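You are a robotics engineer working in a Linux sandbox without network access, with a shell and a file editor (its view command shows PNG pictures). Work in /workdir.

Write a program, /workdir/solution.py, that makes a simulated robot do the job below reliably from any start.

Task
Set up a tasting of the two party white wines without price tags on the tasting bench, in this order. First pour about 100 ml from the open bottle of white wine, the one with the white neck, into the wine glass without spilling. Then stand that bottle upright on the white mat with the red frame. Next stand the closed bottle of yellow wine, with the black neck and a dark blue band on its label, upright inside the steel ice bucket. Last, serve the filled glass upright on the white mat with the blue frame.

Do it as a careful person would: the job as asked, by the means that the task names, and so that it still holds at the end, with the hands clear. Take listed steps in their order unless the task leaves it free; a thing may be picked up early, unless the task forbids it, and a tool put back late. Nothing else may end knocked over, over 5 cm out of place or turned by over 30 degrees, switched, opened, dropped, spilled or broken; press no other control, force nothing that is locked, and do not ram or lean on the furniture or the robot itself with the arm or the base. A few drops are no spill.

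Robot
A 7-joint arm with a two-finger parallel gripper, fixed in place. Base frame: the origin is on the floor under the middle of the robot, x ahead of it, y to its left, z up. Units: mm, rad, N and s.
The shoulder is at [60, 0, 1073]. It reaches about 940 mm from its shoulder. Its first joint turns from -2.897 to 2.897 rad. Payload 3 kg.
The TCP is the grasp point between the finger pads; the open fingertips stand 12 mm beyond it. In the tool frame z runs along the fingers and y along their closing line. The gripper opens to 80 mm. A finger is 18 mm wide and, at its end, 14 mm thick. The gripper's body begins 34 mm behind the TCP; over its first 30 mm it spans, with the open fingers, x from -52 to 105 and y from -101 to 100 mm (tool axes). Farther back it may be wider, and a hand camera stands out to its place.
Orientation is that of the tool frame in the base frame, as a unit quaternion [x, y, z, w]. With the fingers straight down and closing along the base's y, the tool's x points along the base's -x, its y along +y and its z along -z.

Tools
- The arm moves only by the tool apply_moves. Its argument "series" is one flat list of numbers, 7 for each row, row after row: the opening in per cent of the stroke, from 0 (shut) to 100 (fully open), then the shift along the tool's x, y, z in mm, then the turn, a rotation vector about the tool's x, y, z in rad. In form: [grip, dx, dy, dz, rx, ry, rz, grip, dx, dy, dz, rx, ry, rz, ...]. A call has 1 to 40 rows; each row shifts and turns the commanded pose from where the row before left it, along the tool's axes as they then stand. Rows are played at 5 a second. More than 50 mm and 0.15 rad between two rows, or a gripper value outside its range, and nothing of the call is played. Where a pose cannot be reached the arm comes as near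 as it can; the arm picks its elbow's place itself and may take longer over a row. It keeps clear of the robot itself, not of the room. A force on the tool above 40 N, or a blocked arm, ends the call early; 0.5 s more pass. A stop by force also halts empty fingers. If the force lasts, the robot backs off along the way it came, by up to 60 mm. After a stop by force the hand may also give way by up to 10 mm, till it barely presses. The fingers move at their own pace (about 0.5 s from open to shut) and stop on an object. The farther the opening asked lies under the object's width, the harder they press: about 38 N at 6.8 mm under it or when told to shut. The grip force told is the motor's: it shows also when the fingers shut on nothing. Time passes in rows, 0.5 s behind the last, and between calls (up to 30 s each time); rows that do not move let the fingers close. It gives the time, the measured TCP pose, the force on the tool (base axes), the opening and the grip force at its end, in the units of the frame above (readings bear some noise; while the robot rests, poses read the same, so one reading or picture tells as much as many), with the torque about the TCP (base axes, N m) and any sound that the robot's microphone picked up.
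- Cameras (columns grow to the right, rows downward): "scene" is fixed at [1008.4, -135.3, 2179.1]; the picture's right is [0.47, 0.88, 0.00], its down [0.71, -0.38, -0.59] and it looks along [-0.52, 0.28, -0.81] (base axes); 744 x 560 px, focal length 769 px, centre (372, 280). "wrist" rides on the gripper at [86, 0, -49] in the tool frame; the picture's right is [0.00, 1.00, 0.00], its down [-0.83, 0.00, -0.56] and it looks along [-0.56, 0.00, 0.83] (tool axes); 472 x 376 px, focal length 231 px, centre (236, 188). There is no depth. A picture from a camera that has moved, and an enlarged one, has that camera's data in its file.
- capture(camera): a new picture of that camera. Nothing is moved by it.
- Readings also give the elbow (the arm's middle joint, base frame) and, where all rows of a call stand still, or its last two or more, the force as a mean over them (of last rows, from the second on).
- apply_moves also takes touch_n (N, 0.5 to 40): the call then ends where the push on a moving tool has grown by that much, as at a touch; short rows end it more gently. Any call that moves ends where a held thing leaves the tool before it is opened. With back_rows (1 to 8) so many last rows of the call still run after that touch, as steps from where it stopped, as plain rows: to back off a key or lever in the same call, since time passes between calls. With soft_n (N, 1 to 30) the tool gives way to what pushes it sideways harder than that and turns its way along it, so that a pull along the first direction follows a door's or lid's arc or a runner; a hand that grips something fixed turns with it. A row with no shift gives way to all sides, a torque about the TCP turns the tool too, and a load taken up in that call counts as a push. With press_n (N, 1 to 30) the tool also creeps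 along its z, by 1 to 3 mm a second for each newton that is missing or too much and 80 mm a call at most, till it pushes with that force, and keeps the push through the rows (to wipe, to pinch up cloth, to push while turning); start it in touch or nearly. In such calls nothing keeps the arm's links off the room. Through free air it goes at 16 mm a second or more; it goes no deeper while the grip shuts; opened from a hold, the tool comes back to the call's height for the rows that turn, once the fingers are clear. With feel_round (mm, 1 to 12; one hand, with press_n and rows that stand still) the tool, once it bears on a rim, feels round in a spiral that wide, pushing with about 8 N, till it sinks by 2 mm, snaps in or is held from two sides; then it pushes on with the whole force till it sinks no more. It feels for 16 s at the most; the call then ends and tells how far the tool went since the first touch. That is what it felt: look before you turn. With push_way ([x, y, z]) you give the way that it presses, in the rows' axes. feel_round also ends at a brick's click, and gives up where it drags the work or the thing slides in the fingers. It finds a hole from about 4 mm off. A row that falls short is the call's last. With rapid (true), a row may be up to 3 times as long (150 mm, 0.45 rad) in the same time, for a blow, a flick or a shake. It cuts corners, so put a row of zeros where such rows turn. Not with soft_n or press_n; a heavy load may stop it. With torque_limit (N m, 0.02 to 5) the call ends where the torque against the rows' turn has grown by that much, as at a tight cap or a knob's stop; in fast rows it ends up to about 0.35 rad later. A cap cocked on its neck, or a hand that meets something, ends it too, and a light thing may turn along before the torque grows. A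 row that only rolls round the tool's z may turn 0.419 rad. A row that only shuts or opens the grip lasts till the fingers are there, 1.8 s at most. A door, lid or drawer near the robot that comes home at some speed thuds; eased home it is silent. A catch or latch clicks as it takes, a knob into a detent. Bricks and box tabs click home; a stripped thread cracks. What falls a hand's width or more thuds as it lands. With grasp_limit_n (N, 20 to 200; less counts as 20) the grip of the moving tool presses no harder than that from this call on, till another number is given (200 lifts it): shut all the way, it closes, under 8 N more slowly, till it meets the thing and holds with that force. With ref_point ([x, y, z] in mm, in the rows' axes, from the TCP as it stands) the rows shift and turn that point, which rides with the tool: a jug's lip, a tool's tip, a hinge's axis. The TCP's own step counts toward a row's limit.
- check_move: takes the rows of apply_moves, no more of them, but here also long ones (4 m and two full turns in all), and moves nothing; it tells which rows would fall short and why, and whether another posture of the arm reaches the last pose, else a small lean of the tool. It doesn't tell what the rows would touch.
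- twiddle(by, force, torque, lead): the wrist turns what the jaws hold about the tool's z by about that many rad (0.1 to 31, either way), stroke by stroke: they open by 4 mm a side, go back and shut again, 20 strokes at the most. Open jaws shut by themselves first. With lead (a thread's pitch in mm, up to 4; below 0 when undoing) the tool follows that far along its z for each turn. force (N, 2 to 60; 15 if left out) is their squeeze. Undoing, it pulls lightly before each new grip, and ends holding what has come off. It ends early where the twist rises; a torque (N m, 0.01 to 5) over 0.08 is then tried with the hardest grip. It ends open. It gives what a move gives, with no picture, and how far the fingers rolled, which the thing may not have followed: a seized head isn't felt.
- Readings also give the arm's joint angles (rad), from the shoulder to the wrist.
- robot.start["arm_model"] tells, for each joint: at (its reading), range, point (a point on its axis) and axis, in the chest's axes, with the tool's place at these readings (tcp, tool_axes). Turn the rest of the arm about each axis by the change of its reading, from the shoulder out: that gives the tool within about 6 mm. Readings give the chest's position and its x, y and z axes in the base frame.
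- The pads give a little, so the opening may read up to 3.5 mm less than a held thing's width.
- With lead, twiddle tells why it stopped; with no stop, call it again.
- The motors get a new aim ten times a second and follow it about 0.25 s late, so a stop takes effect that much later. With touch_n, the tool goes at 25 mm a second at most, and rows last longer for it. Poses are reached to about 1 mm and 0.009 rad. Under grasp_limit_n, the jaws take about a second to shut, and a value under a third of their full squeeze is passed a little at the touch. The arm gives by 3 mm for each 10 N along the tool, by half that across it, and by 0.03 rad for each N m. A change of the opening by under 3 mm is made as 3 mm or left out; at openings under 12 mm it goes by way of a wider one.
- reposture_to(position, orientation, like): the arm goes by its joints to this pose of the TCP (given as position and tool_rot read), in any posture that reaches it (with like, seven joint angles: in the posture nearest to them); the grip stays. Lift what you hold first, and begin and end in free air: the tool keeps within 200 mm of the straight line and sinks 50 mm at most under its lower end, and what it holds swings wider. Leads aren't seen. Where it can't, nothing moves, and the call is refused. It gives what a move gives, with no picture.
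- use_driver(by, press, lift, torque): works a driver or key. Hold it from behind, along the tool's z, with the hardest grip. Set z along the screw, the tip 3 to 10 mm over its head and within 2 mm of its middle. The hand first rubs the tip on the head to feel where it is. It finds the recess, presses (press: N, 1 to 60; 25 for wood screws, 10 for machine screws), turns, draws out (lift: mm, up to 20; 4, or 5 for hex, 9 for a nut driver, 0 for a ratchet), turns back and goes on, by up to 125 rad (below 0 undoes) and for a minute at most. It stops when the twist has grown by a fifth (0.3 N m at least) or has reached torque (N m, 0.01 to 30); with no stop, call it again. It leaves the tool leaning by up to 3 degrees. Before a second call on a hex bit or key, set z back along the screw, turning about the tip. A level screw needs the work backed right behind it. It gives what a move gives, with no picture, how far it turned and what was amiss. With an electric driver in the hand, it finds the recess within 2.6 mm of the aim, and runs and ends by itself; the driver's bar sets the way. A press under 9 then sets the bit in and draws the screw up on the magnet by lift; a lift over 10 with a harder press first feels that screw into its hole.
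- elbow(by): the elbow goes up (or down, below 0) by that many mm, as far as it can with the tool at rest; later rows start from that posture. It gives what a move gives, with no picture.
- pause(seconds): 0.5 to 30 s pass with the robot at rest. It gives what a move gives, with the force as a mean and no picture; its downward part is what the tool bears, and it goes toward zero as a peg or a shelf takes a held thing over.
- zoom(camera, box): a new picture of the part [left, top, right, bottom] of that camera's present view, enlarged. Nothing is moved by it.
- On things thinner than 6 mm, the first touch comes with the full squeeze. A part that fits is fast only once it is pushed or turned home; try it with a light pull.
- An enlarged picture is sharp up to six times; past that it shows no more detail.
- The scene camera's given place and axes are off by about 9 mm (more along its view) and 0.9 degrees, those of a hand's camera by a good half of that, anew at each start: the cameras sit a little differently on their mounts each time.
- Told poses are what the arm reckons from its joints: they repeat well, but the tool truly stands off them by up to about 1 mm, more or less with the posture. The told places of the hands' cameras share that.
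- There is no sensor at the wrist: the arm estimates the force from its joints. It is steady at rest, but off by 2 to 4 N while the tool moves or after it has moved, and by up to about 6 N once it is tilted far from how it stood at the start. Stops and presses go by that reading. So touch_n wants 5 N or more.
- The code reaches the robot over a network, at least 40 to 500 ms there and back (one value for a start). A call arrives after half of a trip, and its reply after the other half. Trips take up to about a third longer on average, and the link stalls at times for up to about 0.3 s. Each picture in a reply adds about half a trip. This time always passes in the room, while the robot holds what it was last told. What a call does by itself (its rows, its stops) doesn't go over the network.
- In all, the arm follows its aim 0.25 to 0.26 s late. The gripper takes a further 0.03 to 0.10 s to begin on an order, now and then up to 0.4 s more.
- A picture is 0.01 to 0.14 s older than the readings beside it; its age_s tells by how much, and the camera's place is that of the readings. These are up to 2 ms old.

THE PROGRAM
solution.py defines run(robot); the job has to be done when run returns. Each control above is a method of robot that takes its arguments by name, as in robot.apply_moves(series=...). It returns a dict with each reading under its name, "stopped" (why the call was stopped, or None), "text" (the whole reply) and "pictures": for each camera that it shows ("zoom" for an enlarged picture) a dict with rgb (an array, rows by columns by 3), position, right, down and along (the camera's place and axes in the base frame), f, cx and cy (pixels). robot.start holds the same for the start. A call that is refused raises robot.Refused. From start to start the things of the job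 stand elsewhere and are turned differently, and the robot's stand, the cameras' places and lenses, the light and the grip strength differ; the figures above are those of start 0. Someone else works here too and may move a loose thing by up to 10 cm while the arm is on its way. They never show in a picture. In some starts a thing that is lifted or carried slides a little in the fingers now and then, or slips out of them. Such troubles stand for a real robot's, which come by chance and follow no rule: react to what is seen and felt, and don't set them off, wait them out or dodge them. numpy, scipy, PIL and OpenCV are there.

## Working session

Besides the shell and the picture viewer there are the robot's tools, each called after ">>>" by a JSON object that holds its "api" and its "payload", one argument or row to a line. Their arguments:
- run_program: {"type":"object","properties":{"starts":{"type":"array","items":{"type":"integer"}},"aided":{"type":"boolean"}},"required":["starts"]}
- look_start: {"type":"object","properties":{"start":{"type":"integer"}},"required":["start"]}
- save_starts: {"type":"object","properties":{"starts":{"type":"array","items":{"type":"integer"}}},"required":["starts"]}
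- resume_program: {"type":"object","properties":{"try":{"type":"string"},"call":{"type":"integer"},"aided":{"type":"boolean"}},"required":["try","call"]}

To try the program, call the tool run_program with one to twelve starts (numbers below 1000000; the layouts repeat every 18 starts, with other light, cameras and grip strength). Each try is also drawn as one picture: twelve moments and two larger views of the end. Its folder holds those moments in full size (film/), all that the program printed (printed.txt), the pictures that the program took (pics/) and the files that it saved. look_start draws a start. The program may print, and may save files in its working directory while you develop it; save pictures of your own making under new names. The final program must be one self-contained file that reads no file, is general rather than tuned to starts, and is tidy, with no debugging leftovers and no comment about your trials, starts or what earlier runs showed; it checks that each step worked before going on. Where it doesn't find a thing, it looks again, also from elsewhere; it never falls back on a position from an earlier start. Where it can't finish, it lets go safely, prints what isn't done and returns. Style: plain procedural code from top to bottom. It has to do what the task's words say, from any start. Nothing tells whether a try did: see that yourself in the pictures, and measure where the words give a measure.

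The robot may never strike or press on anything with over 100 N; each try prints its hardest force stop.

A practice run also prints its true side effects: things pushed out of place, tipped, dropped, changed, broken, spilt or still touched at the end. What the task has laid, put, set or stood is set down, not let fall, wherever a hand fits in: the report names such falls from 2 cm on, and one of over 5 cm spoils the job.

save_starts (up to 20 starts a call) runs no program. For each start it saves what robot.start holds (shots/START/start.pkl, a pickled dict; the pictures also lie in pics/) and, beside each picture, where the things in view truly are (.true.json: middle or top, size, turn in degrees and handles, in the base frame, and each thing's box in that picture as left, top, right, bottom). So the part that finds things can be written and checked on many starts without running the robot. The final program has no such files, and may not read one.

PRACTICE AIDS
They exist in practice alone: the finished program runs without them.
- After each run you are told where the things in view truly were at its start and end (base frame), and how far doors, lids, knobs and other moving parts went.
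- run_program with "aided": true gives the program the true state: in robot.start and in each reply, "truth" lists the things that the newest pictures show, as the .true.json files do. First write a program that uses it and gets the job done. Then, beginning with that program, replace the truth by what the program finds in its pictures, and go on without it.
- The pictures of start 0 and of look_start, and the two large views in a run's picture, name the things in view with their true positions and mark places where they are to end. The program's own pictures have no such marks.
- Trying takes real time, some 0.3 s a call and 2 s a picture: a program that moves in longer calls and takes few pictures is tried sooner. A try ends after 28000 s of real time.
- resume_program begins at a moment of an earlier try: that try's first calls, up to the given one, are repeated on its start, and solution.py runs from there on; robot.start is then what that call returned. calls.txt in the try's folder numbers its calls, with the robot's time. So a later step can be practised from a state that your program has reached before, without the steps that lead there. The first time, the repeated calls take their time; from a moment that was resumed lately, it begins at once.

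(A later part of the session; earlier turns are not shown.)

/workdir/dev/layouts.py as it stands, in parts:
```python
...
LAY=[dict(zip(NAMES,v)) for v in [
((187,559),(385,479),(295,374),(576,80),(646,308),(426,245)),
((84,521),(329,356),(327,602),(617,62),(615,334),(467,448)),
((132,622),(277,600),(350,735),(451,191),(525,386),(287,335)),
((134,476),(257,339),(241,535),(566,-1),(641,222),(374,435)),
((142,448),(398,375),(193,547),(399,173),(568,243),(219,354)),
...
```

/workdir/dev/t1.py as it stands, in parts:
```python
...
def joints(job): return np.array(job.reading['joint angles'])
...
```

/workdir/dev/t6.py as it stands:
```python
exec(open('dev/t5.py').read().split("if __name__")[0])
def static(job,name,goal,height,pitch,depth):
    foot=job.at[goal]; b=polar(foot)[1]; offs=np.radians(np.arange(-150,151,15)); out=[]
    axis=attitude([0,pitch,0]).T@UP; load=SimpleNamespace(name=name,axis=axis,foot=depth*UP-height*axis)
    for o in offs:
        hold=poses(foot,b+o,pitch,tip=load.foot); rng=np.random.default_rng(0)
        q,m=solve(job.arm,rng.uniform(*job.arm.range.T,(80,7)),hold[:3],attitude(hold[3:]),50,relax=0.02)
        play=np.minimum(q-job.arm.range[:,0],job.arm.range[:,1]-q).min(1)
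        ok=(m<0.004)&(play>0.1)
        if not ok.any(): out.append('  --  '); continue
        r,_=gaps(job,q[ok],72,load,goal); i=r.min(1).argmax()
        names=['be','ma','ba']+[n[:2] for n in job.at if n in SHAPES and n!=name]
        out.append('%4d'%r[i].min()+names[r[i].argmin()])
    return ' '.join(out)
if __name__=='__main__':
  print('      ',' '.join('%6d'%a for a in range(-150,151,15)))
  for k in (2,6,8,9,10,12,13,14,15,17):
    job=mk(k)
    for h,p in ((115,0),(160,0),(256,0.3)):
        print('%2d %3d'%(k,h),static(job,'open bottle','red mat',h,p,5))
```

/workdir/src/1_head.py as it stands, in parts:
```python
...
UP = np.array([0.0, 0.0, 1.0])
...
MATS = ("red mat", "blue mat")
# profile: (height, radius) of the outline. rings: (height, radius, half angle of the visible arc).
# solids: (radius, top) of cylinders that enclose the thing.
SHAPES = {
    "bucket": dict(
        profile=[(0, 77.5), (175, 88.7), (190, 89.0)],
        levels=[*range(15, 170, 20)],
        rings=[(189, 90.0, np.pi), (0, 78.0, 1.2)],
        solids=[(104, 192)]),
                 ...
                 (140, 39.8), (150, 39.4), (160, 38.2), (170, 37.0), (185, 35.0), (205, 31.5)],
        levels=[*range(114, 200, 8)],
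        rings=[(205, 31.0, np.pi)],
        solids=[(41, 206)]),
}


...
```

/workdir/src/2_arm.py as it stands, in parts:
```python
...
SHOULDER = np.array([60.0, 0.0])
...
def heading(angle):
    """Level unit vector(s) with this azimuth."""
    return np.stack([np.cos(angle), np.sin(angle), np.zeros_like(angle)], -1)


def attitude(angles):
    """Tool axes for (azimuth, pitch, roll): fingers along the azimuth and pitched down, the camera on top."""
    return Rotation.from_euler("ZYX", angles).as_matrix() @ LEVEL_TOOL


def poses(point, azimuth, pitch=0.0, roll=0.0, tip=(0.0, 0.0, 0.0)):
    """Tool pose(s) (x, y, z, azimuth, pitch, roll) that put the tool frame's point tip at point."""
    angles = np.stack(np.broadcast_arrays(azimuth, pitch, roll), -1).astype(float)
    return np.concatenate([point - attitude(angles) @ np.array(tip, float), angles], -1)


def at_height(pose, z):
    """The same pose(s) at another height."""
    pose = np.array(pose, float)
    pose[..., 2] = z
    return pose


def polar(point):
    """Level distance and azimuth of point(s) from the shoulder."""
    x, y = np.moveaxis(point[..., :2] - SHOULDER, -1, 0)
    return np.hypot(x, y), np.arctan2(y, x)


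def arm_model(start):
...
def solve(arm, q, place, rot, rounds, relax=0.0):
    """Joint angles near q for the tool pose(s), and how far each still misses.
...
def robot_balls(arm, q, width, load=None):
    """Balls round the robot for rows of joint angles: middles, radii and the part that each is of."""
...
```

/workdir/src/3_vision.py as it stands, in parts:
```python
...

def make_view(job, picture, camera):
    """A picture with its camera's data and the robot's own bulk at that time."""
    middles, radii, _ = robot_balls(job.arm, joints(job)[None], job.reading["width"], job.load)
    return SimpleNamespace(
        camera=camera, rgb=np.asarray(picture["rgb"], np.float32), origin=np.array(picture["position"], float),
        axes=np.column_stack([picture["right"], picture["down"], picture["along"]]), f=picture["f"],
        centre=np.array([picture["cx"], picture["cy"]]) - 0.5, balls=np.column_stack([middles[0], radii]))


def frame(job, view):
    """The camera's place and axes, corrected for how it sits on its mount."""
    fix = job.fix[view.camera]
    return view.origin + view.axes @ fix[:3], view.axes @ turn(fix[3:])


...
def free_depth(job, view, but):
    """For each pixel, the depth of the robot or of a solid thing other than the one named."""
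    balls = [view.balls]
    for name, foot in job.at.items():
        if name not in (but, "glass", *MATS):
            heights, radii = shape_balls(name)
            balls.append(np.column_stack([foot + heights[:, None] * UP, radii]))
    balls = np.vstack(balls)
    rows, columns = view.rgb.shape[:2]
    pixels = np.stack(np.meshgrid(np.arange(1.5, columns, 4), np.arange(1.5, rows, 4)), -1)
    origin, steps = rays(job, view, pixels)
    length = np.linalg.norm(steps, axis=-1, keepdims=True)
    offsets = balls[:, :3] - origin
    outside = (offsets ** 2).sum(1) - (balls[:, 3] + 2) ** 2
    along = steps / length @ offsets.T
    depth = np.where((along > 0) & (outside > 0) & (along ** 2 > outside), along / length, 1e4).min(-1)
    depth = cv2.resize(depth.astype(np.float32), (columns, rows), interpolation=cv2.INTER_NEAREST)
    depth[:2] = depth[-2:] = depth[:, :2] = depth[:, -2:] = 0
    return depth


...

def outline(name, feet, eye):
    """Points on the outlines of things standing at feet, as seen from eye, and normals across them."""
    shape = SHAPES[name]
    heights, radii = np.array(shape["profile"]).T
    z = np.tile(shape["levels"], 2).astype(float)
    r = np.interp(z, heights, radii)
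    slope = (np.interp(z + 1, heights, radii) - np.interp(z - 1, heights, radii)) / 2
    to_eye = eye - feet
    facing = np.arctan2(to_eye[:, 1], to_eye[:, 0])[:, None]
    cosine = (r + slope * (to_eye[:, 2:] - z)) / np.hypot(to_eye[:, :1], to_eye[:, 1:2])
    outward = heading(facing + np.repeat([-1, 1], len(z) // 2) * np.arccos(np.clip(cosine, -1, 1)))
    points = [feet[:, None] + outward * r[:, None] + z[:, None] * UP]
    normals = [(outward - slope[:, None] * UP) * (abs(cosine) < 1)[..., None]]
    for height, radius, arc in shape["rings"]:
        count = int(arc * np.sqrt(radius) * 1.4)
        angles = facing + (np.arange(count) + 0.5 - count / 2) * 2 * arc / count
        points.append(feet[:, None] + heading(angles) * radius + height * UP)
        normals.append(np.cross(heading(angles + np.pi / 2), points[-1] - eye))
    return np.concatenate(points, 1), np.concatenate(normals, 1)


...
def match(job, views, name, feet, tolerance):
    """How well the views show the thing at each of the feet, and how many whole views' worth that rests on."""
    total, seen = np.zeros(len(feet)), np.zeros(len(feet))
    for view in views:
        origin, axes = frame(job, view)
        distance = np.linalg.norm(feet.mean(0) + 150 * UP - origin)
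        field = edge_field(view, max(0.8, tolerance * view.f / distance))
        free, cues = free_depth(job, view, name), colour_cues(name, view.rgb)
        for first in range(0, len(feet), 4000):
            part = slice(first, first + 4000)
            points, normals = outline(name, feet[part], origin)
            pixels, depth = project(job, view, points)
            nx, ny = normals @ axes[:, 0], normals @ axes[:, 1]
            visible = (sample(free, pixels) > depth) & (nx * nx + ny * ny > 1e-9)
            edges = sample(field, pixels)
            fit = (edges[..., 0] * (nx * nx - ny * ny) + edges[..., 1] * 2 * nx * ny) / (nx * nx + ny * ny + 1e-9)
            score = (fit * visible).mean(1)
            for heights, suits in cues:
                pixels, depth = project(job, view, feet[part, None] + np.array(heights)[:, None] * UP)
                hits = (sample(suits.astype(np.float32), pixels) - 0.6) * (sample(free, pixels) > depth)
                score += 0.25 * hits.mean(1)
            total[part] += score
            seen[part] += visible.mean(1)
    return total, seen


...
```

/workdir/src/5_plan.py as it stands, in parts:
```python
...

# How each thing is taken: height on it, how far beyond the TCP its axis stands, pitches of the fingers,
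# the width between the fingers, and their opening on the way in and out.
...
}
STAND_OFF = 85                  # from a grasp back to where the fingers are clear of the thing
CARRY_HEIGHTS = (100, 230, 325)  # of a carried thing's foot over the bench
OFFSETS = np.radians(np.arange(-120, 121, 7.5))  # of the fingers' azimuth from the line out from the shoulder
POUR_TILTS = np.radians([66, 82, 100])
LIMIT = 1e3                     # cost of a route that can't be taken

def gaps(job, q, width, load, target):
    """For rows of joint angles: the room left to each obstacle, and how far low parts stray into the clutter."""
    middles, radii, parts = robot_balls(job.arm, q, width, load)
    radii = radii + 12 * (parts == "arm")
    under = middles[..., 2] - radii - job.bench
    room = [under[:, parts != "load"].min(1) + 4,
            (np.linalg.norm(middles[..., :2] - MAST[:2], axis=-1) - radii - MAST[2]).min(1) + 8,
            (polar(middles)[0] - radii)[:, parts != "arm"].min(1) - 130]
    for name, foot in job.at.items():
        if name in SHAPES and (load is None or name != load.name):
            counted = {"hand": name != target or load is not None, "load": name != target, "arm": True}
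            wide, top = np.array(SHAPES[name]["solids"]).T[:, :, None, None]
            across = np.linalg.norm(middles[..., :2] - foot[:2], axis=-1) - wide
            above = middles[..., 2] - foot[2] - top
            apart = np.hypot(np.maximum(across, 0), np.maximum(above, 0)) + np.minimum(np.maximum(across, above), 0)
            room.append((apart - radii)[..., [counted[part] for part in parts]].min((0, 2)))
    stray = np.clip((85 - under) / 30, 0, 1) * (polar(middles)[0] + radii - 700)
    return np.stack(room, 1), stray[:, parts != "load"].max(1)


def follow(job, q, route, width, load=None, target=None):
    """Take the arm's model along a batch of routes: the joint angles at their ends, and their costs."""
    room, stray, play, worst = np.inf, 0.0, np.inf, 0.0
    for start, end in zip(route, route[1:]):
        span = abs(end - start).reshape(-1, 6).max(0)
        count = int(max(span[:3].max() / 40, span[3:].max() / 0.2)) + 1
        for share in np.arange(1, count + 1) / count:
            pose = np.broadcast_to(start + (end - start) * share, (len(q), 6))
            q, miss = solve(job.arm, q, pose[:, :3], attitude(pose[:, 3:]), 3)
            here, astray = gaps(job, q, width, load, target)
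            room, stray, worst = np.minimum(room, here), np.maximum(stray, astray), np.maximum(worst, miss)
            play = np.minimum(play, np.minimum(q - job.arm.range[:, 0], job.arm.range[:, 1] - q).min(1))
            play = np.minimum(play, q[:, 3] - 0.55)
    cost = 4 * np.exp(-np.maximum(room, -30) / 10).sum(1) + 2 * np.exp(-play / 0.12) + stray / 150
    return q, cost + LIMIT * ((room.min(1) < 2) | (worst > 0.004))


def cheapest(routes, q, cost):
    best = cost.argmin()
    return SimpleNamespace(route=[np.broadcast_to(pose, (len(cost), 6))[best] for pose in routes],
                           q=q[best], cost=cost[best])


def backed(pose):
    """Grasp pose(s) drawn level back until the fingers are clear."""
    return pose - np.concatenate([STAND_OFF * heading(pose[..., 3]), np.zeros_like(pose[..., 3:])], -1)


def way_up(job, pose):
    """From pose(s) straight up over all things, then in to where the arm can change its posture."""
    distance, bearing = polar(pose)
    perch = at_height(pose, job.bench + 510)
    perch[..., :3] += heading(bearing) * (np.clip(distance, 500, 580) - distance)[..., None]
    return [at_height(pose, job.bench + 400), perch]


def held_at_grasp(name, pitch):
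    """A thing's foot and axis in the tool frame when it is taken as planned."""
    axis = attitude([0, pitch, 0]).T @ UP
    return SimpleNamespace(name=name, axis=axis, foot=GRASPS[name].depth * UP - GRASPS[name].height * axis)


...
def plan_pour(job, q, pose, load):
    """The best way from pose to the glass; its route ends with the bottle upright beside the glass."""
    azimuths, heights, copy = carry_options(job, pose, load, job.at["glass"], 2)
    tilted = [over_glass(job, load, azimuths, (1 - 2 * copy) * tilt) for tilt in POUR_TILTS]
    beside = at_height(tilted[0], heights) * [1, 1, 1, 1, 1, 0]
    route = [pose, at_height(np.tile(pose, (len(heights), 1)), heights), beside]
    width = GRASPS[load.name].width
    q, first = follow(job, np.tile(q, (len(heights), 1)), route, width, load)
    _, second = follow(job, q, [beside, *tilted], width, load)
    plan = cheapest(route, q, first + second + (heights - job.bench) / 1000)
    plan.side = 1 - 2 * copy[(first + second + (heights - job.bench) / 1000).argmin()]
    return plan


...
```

```bash
cd /workdir && python - <<'E'
s=open('src/1_head.py').read()
s=s.replace('''        levels=[*range(114, 200, 8)],
        rings=[(205, 31.0, np.pi)],
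''','''        levels=[*range(114, 200, 8)],
        rings=[(205, 31.0, np.pi)],
        fine_levels=[25, 35, 45, 55, 65, 75, 98, 106],
        fine_rings=[(1.5, 37.0, np.pi)],
''')
s=s.replace("# solids: (radius, top) of cylinders that enclose the thing.","# The fine ones show only from near. solids: (radius, top) of cylinders that enclose the thing.")
open('src/1_head.py','w').write(s)

s=open('src/3_vision.py').read()
a=s.index('def make_view'); b=s.index('def frame(')
s=s[:a]+'''def make_view(job, picture, camera):
    """A picture with its camera's data and the robot's own bulk at that time."""
    middles, radii, parts = robot_balls(job.arm, joints(job)[None], job.reading["width"], job.load)
    return SimpleNamespace(
        camera=camera, rgb=np.asarray(picture["rgb"], np.float32), origin=np.array(picture["position"], float),
        axes=np.column_stack([picture["right"], picture["down"], picture["along"]]), f=picture["f"],
        centre=np.array([picture["cx"], picture["cy"]]) - 0.5, balls=np.column_stack([middles[0], radii]),
        owners=np.where(parts == "load", job.load.name if job.load else "", "robot"))


'''+s[b:]
s=s.replace("    balls = [view.balls]\n","    balls = [view.balls[view.owners != but]]\n")
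s=s.replace('''        if name not in (but, "glass", *MATS):''','''        if name not in (but, "glass", *MATS, *view.owners):''')
s=s.replace('def outline(name, feet, eye):','def outline(name, feet, eye, near):')
s=s.replace('''    z = np.tile(shape["levels"], 2).astype(float)''','''    z = np.tile(shape["levels"] + near * shape.get("fine_levels", []), 2).astype(float)''')
s=s.replace('''in shape["rings"]:''','''in shape["rings"] + near * shape.get("fine_rings", []):''')
s=s.replace("max(0.8, tolerance * view.f / distance))","max(0.8, max(tolerance / distance, 0.001) * view.f))")
s=s.replace("outline(name, feet[part], origin)","outline(name, feet[part], origin, bool(distance < 300))")
open('src/3_vision.py','w').write(s)

s=open('src/5_plan.py').read()
a=s.index('# How each thing is taken'); b=s.index('STAND_OFF')
s=s[:a]+'''# Grasps: the height on the thing, how far beyond the TCP its axis stands, the fingers' pitch,
# the width between them, and their opening on the way in and out.
BODY = SimpleNamespace(height=115, depth=5, pitch=0.0, width=72, opening=80)
NECK = SimpleNamespace(height=256, depth=0, pitch=0.3, width=27, opening=64)
STEM = SimpleNamespace(height=67, depth=5, pitch=0.0, width=6, opening=48)
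'''+s[b:]
a=s.index('def held_at_grasp')
s=s[:a]+'''def held(name, grasp):
    """A thing as a load: its foot and axis in the tool frame when it is taken as planned."""
    axis = attitude([0, grasp.pitch, 0]).T @ UP
    return SimpleNamespace(name=name, grasp=grasp, axis=axis, foot=grasp.depth * UP - grasp.height * axis)


def plan_pick(job, load, side, swivel):
    """The best way down to a thing, with the fingers turned to one side; its route starts at the perch."""
    bearing = polar(job.at[load.name])[1]
    hold = poses(job.at[load.name], bearing + OFFSETS[OFFSETS * side > 0], load.grasp.pitch, tip=load.foot)
    seed = [bearing - 0.4 * side - swivel, 0.4, swivel, 1.8, 1.6 * side, 1.5, 0.65 * side]
    q, _ = solve(job.arm, np.tile(seed, (len(hold), 1)), hold[:, :3], attitude(hold[:, 3:]), 20)
    route = [hold, backed(hold), *way_up(job, backed(hold))]
    top, first = follow(job, q, route[:2], load.grasp.opening, target=load.name)
    top, second = follow(job, top, route[1:], load.grasp.opening)
    return cheapest(route[::-1], first + second, q=q, entry=top)


def carry_options(job, pose, load, goal):
    """Azimuths to arrive with at goal, each with a TCP height to carry the load at."""
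    azimuths = polar(goal)[1] + OFFSETS
    azimuths += np.round((pose[3] - azimuths) / (2 * np.pi)) * 2 * np.pi
    heights = job.bench + np.array(CARRY_HEIGHTS) - (attitude([0, pose[4], 0]) @ load.foot)[2]
    return [values.ravel() for values in np.meshgrid(azimuths[abs(azimuths - pose[3]) < 3.0], heights)]


def way_across(job, pose, ends, heights):
    """From pose straight up, and across to over each of the ends.

    Where the fingers must swing through the line out from the shoulder, the wrist manages that only high up.
    """
    start, end = at_height(np.tile(pose, (len(ends), 1)), heights), at_height(ends, heights)
    middle = (start + end) / 2
    swings = np.sin(start[:, 3] - polar(start)[1]) * np.sin(end[:, 3] - polar(end)[1]) < 0
    swings &= heights == heights.max()
    bearing = polar(middle)[1]
    middle[swings, :2] = SHOULDER + 700 * heading(bearing[swings])[:, :2]
    middle[swings, 2] = job.bench + 600
    middle[swings, 3] += ((bearing - middle[:, 3] + np.pi) % (2 * np.pi) - np.pi)[swings]
    return [pose, start, middle, end]


def over_glass(job, load, azimuth, tilt):
    """Pose(s) that hold the open bottle's lip over the glass at this tilt, whose sign is the way it rolls."""
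    side = np.sign(tilt)
    over = 205 + 15 + 2 * np.maximum(0, 82 - np.degrees(abs(tilt)))
    point = job.at["glass"] + np.multiply.outer(over, UP) + heading(azimuth + side * np.pi / 2) * 10
    pose = poses(point, azimuth, 0.0, tilt, tip=load.foot + 293 * load.axis)
    pose[..., :3] -= attitude(pose[..., 3:])[..., 1] * 11 * np.asarray(side)[..., None]
    return pose


def plan_pour(job, q, pose, load):
    """The best way from pose to the glass; its route ends with the bottle upright beside the glass."""
    azimuths, heights = np.tile(carry_options(job, pose, load, job.at["glass"]), 2)
    sides = np.repeat([-1, 1], len(heights) // 2)
    tilted = [over_glass(job, load, azimuths, sides * tilt) for tilt in POUR_TILTS]
    route = way_across(job, pose, tilted[0] * [1, 1, 1, 1, 1, 0], heights)
    q, first = follow(job, np.tile(q, (len(heights), 1)), route, load.grasp.width, load)
    _, second = follow(job, q, [route[-1], *tilted], load.grasp.width, load)
    return cheapest(route, first + second + (route[2][:, 2] - job.bench) / 1000, q=q, side=sides)


def plan_place(job, q, pose, load, spot, into=None):
    """The best way from pose to set the load down on spot and to leave; its route ends where it stands."""
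    azimuths, heights = carry_options(job, pose, load, spot)
    down = poses(spot, azimuths, np.arctan2(-load.axis[2], load.axis[0]), tip=load.foot)
    route = [*way_across(job, pose, down, heights), down]
    q, across = follow(job, np.tile(q, (len(heights), 1)), route[:-1], load.grasp.width, load)
    q, lower = follow(job, q, route[-2:], load.grasp.width, load, into)
    after = SimpleNamespace(**{**vars(job), "at": {**job.at, load.name: spot}})
    clear, back = follow(after, q, [down, backed(down)], load.grasp.opening, target=load.name)
    _, rise = follow(after, clear, [backed(down), *way_up(job, backed(down))], load.grasp.opening)
    return cheapest(route, across + lower + back + rise + (route[2][:, 2] - job.bench) / 1000, q=q)


def plan_step(job, load, spot, into=None, pour=False):
    """The way to pick a thing that makes the pick, the pouring if any, and the setting down cheapest."""
    picks = [plan_pick(job, load, side, swivel) for side in (-1, 1) for swivel in (0.0, 0.6, -0.6)]
    picks.sort(key=lambda pick: pick.cost)
    best = picks[0]
    for pick in picks:
        pick.total, last = pick.cost, pick
        if pick is best or pick.cost < min(best.total - 1, LIMIT):
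            if pour:
                last = plan_pour(job, last.q, last.route[-1], load)
                pick.total += last.cost
            cost = plan_place(job, last.q, last.route[-1], load, spot, into).cost
            pick.total += min(cost, TIGHT) if pour else cost
            best = min(best, pick, key=lambda plan: plan.total)
    return best
'''
a=s.index('def cheapest'); b=s.index('def backed')
s=s[:a]+'''def cheapest(routes, cost, **others):
    """The cheapest of a batch of routes, with its cost and its entries of the other arrays."""
    best = cost.argmin()
    return SimpleNamespace(route=[np.broadcast_to(pose, (len(cost), 6))[best] for pose in routes], cost=cost[best],
                           **{key: values[best] for key, values in others.items()})


'''+s[b:]
s=s.replace("LIMIT = 1e3 ","TIGHT = 5.0                     # cost from which a route leaves little room\nLIMIT = 1e3 ")
s=s.replace('''    room = [under[:, parts != "load"].min(1) + 4,''','''    room = [under[:, parts != "load"].min(1) + 8,''')
open('src/5_plan.py','w').write(s)
E
cat > dev/t5.py <<'E'
import sys,glob,pickle,time
for f in ('1_head','2_arm','3_vision','5_plan'): exec(open(f'src/{f}.py').read())
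exec(open('dev/layouts.py').read())
np.set_printoptions(precision=2,suppress=True,linewidth=190)
s=pickle.load(open('shots/0/start.pkl','rb'))
def mk(k):
    return SimpleNamespace(arm=arm_model(s),bench=930.,at={n:np.array([*p,930.]) for n,p in LAY[k].items()},load=None)
def rel(p,f): return int(round(np.degrees((p[3]-polar(f)[1]+np.pi)%(2*np.pi)-np.pi)))
def show(job,name,grasp,goal,pour):
    load=held(name,grasp); l=p=plan_step(job,load,job.at[goal],goal,pour); o=f'[{p.q[2]:.1f}] {rel(p.route[-1],job.at[name])}:{p.cost:.1f}'
    if pour:
        l=plan_pour(job,l.q,l.route[-1],load); o+=f' P{rel(l.route[-1],job.at["glass"])},{l.side},{l.route[2][2]-930:.0f}:{l.cost:.1f}'
    l=plan_place(job,l.q,l.route[-1],load,job.at[goal],goal); o+=f' >{rel(l.route[-1],job.at[goal])},{l.route[2][2]-930:.0f}:{l.cost:.1f}'
    if pour and l.cost>TIGHT: o+=' N'+show(job,name,NECK,goal,False)
    return o
if __name__=='__main__':
  for k in range(18):
    job=mk(k); t=time.time(); out=[]
    for name,g,goal,pour in (('open bottle',BODY,'red mat',True),('closed bottle',NECK,'bucket',False),('glass',STEM,'blue mat',False)):
        out.append(show(job,name,g,goal,pour)); job.at[name]=job.at[goal]
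    print(k,' | '.join(out),'%.1fs'%(time.time()-t))
E
python dev/t5.py
```

```text
0 [0.6] -82:0.1 P-52,1,215:2.6 >-82,440:0.6 | [-0.7] -45:0.1 >-15,581:1.2 | [-0.0] -90:1.0 >-22,392:2039.7 5.2s
1 [0.6] -98:0.1 P-75,1,215:2.6 >-52,215:0.3 | [-0.0] -52:0.1 >-15,581:1.2 | [0.0] -82:0.5 >-30,297:1.6 7.1s
2 [0.5] -75:0.1 P-98,-1,215:2.6 >-75,345:2014.8 N[0.6] -75:0.0 >-7,486:2.0 | [-0.6] -82:0.1 >-60,581:1.2 | [0.5] -60:0.5 >-98,297:1.3 7.9s
3 [0.6] -98:0.1 P-82,1,215:2.6 >-82,215:0.3 | [-0.6] -68:0.1 >-38,581:1.2 | [-0.1] 67:0.9 >38,167:1.9 8.1s
4 [0.6] -98:0.1 P-60,1,215:2.6 >-82,215:0.3 | [-0.5] -75:0.1 >-45,581:1.4 | [-0.7] -45:1.0 >-75,297:1.8 4.9s
5 [-0.7] -38:0.1 P-22,1,215:2.6 >-68,345:2.0 | [0.0] -68:0.1 >-22,581:1.2 | [-0.7] -45:0.5 >-68,167:1.3 7.3s
6 [0.6] -90:0.1 P-68,1,215:2.6 >-38,215:0.4 | [0.0] -60:0.1 >-22,581:1.2 | [0.0] -82:0.5 >-52,167:1.3 5.9s
7 [0.6] -82:0.2 P-38,1,215:2.6 >-45,215:0.3 | [0.1] -82:0.1 >-7,581:1.3 | [-0.0] -52:0.6 >-75,167:3.8 6.7s
8 [0.6] -98:0.3 P-112,-1,215:2.6 >-90,345:3148.0 N[0.4] -22:0.4 >-7,581:1.1 | [-0.5] -90:0.1 >-68,581:1.2 | [0.5] -75:0.5 >-105,167:1.3 10.0s
9 [-0.0] -68:0.1 P-45,1,215:2.6 >-68,215:0.9 | [-0.6] -68:0.1 >-30,581:1.2 | [0.0] -82:0.5 >-105,167:1.3 6.0s
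10 [0.6] -82:0.1 P-98,-1,215:2.6 >-45,215:0.4 | [-0.0] -60:0.1 >-22,581:1.2 | [0.7] 22:0.9 >45,297:1.9 7.2s
11 [-0.6] -83:0.1 P-60,1,215:2.6 >-52,215:0.4 | [-0.0] -60:0.1 >-22,581:1.2 | [0.0] -90:0.5 >-82,167:1.3 6.1s
12 [0.6] -90:0.1 P-68,1,215:2.6 >-68,215:0.6 | [-0.6] -75:0.1 >-38,581:1.2 | [0.6] -90:0.5 >-98,167:1.3 6.0s
13 [0.6] -82:0.1 P-45,1,215:2.6 >-52,215:0.4 | [-0.1] -45:0.1 >-15,581:1.2 | [-0.7] -30:0.6 >-90,297:1.5 6.5s
14 [-0.0] -60:0.2 P-38,1,215:2.7 >-75,345:2.2 | [-0.0] -60:0.1 >-22,581:1.2 | [0.6] -90:0.5 >-60,167:1.3 5.6s
15 [0.6] -82:0.1 P-52,1,215:2.6 >-90,345:1.8 | [-0.6] -82:0.1 >-30,581:1.2 | [0.0] -75:0.5 >-82,297:1.4 5.9s
16 [0.5] -75:0.1 P-60,1,215:2.6 >-60,215:0.7 | [-0.6] -68:0.1 >-38,581:1.2 | [0.6] -75:0.5 >-98,167:1.3 5.8s
17 [0.5] -68:0.5 P-60,1,215:3.4 >-82,345:2097.9 N[0.6] -68:0.1 >-7,356:0.8 | [-0.5] -90:0.1 >-60,581:1.2 | [0.5] -90:0.5 >-98,167:1.3 5.8s
```

```bash
cd /workdir && cat > dev/t7.py <<'E'
exec(open('dev/t5.py').read().split("if __name__")[0])
def trace(job,q,route,width,load=None,target=None):
    q=q[None]
    names=['be','ma','ba']+[n[:2] for n in job.at if n in SHAPES and (load is None or n!=load.name)]
    for start,end in zip(route,route[1:]):
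        span=abs(end-start); count=int(max(span[:3].max()/40,span[3:].max()/0.2))+1; w=0; R=1e9
        for s in np.arange(1,count+1)/count:
            pose=(start+(end-start)*s)[None]; q,m=solve(job.arm,q,pose[:,:3],attitude(pose[:,3:]),3); w=max(w,m[0])
            R=np.minimum(R,gaps(job,q,width,load,target)[0][0])
        print('   ',end,q[0],'miss %.3f'%w,'%d'%R.min(),names[R.argmin()])
    return q[0]
if __name__=='__main__':
    job=mk(0); job.at['open bottle']=job.at['red mat']; job.at['closed bottle']=job.at['bucket']; load=held('glass',STEM)
    for sw in (0,0.6,-0.6):
        p=plan_pick(job,load,-1,sw); print(p.q,p.route[-1])
        down=poses(job.at['blue mat'],polar(job.at['blue mat'])[1]+np.radians([67.]),0,tip=load.foot)
        r=way_across(job,p.route[-1],down,np.array([1322.])); r=[r[0]]+[x[0] for x in r[1:]]+[down[0]]
        trace(job,p.q,r,6,load)
E
python dev/t7.py
```

```text
[ 1.37  0.58 -0.01  1.82 -1.28  1.82 -0.71] [380.86 481.81 997.    -0.6    0.     0.  ]
    [ 380.86  481.81 1322.     -0.6     0.      0.  ] [ 1.41  0.21 -0.03  1.62 -1.46  1.96 -1.29] miss 0.000 11 op
    [ 542.86  506.8  1530.      0.81    0.      0.  ] [ 0.77  0.06  0.02  1.59 -0.15 -0.09 -3.  ] miss 0.032 54 be
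    [ 426.94  240.09 1322.      1.76    0.      0.  ] [ 0.11 -0.45  0.02  2.34  1.64  1.64 -3.65] miss 1.388 54 be
    [426.94 240.09 997.     1.76   0.     0.  ] [ 0.13 -0.   -0.05  2.57  1.48  1.63 -3.65] miss 2.070 -16 bu
[ 0.93  0.65  0.52  1.81 -1.48  2.05 -0.67] [380.86 481.81 997.    -0.6    0.     0.  ]
    [ 380.86  481.81 1322.     -0.6     0.      0.  ] [ 0.89  0.24  0.57  1.62 -1.57  2.06 -1.28] miss 0.000 11 op
    [ 542.86  506.8  1530.      0.81    0.      0.  ] [ 0.25  0.08  0.55  1.55 -0.34 -0.06 -2.84] miss 0.009 54 be
    [ 426.94  240.09 1322.      1.76    0.      0.  ] [-1.15  1.73  2.11  2.45 -0.56  0.69 -3.65] miss 1.104 37 be
    [426.94 240.09 997.     1.76   0.     0.  ] [-1.71  1.73  1.19  2.69 -0.94  0.73 -3.65] miss 0.846 -61 be
[ 1.84  0.58 -0.55  1.95 -1.18  1.52 -0.73] [380.53 481.24 997.    -0.47   0.     0.  ]
    [ 380.53  481.24 1322.     -0.47    0.      0.  ] [ 1.97  0.13 -0.63  1.75 -1.43  1.77 -1.28] miss 0.000 0 op
    [ 542.94  506.73 1530.      0.81    0.      0.  ] [ 1.42  0.05 -0.67  1.61 -0.25 -0.11 -2.86] miss 0.058 54 be
    [ 426.94  240.09 1322.      1.76    0.      0.  ] [ 1.99 -1.73 -1.03  2.45 -0.56  0.69 -3.65] miss 0.274 36 be
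    [426.94 240.09 997.     1.76   0.     0.  ] [ 1.43 -1.73 -1.96  2.69 -0.94  0.73 -3.65] miss 0.845 -61 be
```

```bash
cd /workdir && python - <<'E'
s=open('src/5_plan.py').read()
a=s.index('def way_across'); b=s.index('def over_glass')
s=s[:a]+'''def way_across(pose, ends, heights):
    """From pose straight up to each of the heights, and across to over each of the ends."""
    return [pose, at_height(np.tile(pose, (len(ends), 1)), heights), at_height(ends, heights)]


'''+s[b:]
s=s.replace("way_across(job, ","way_across(").replace("(route[2][:, 2] - job.bench)","(heights - job.bench)").replace("< 3.0], heights)","< 2.6], heights)")
s=s.replace("            play = np.minimum(play, q[:, 3] - 0.55)\n","            play = np.minimum(play, np.minimum(q[:, 3] - 0.55, abs(q[:, 5]) / 2))\n")
open('src/5_plan.py','w').write(s)
s=open('dev/t6.py').read()
s=s[:s.index("if __name__=='__main__':\n  print")]+'''
print('      ',' '.join('%6d'%a for a in range(-150,151,15)))
job=mk(0); job.at['open bottle']=job.at['red mat']; job.at['closed bottle']=job.at['bucket']
for g in ('glass','blue mat'): print('      ',static(job,'glass',g,67,0,5))
'''
open('dev/t6.py','w').write(s.replace("gaps(job,q[ok],72","gaps(job,q[ok],48"))
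E
python dev/t6.py
```

```text
         -150   -135   -120   -105    -90    -75    -60    -45    -30    -15      0     15     30     45     60     75     90    105    120    135    150
         --      5be   18be   22be   11op  -11op  -36op  -44op  -47op  -60op   --    -47op  -47op  -36op  -14op  -50bu  -82bu  -76bu  -63bu  -23bu   --  
        -42bu  -12op  -28op  -51op  -53op  -64op  -29op  -40op   -8op   19op   --     21be   22be   22be   22be   22be   -2bu  -28bu  -36bu  -50bu -104bu
```

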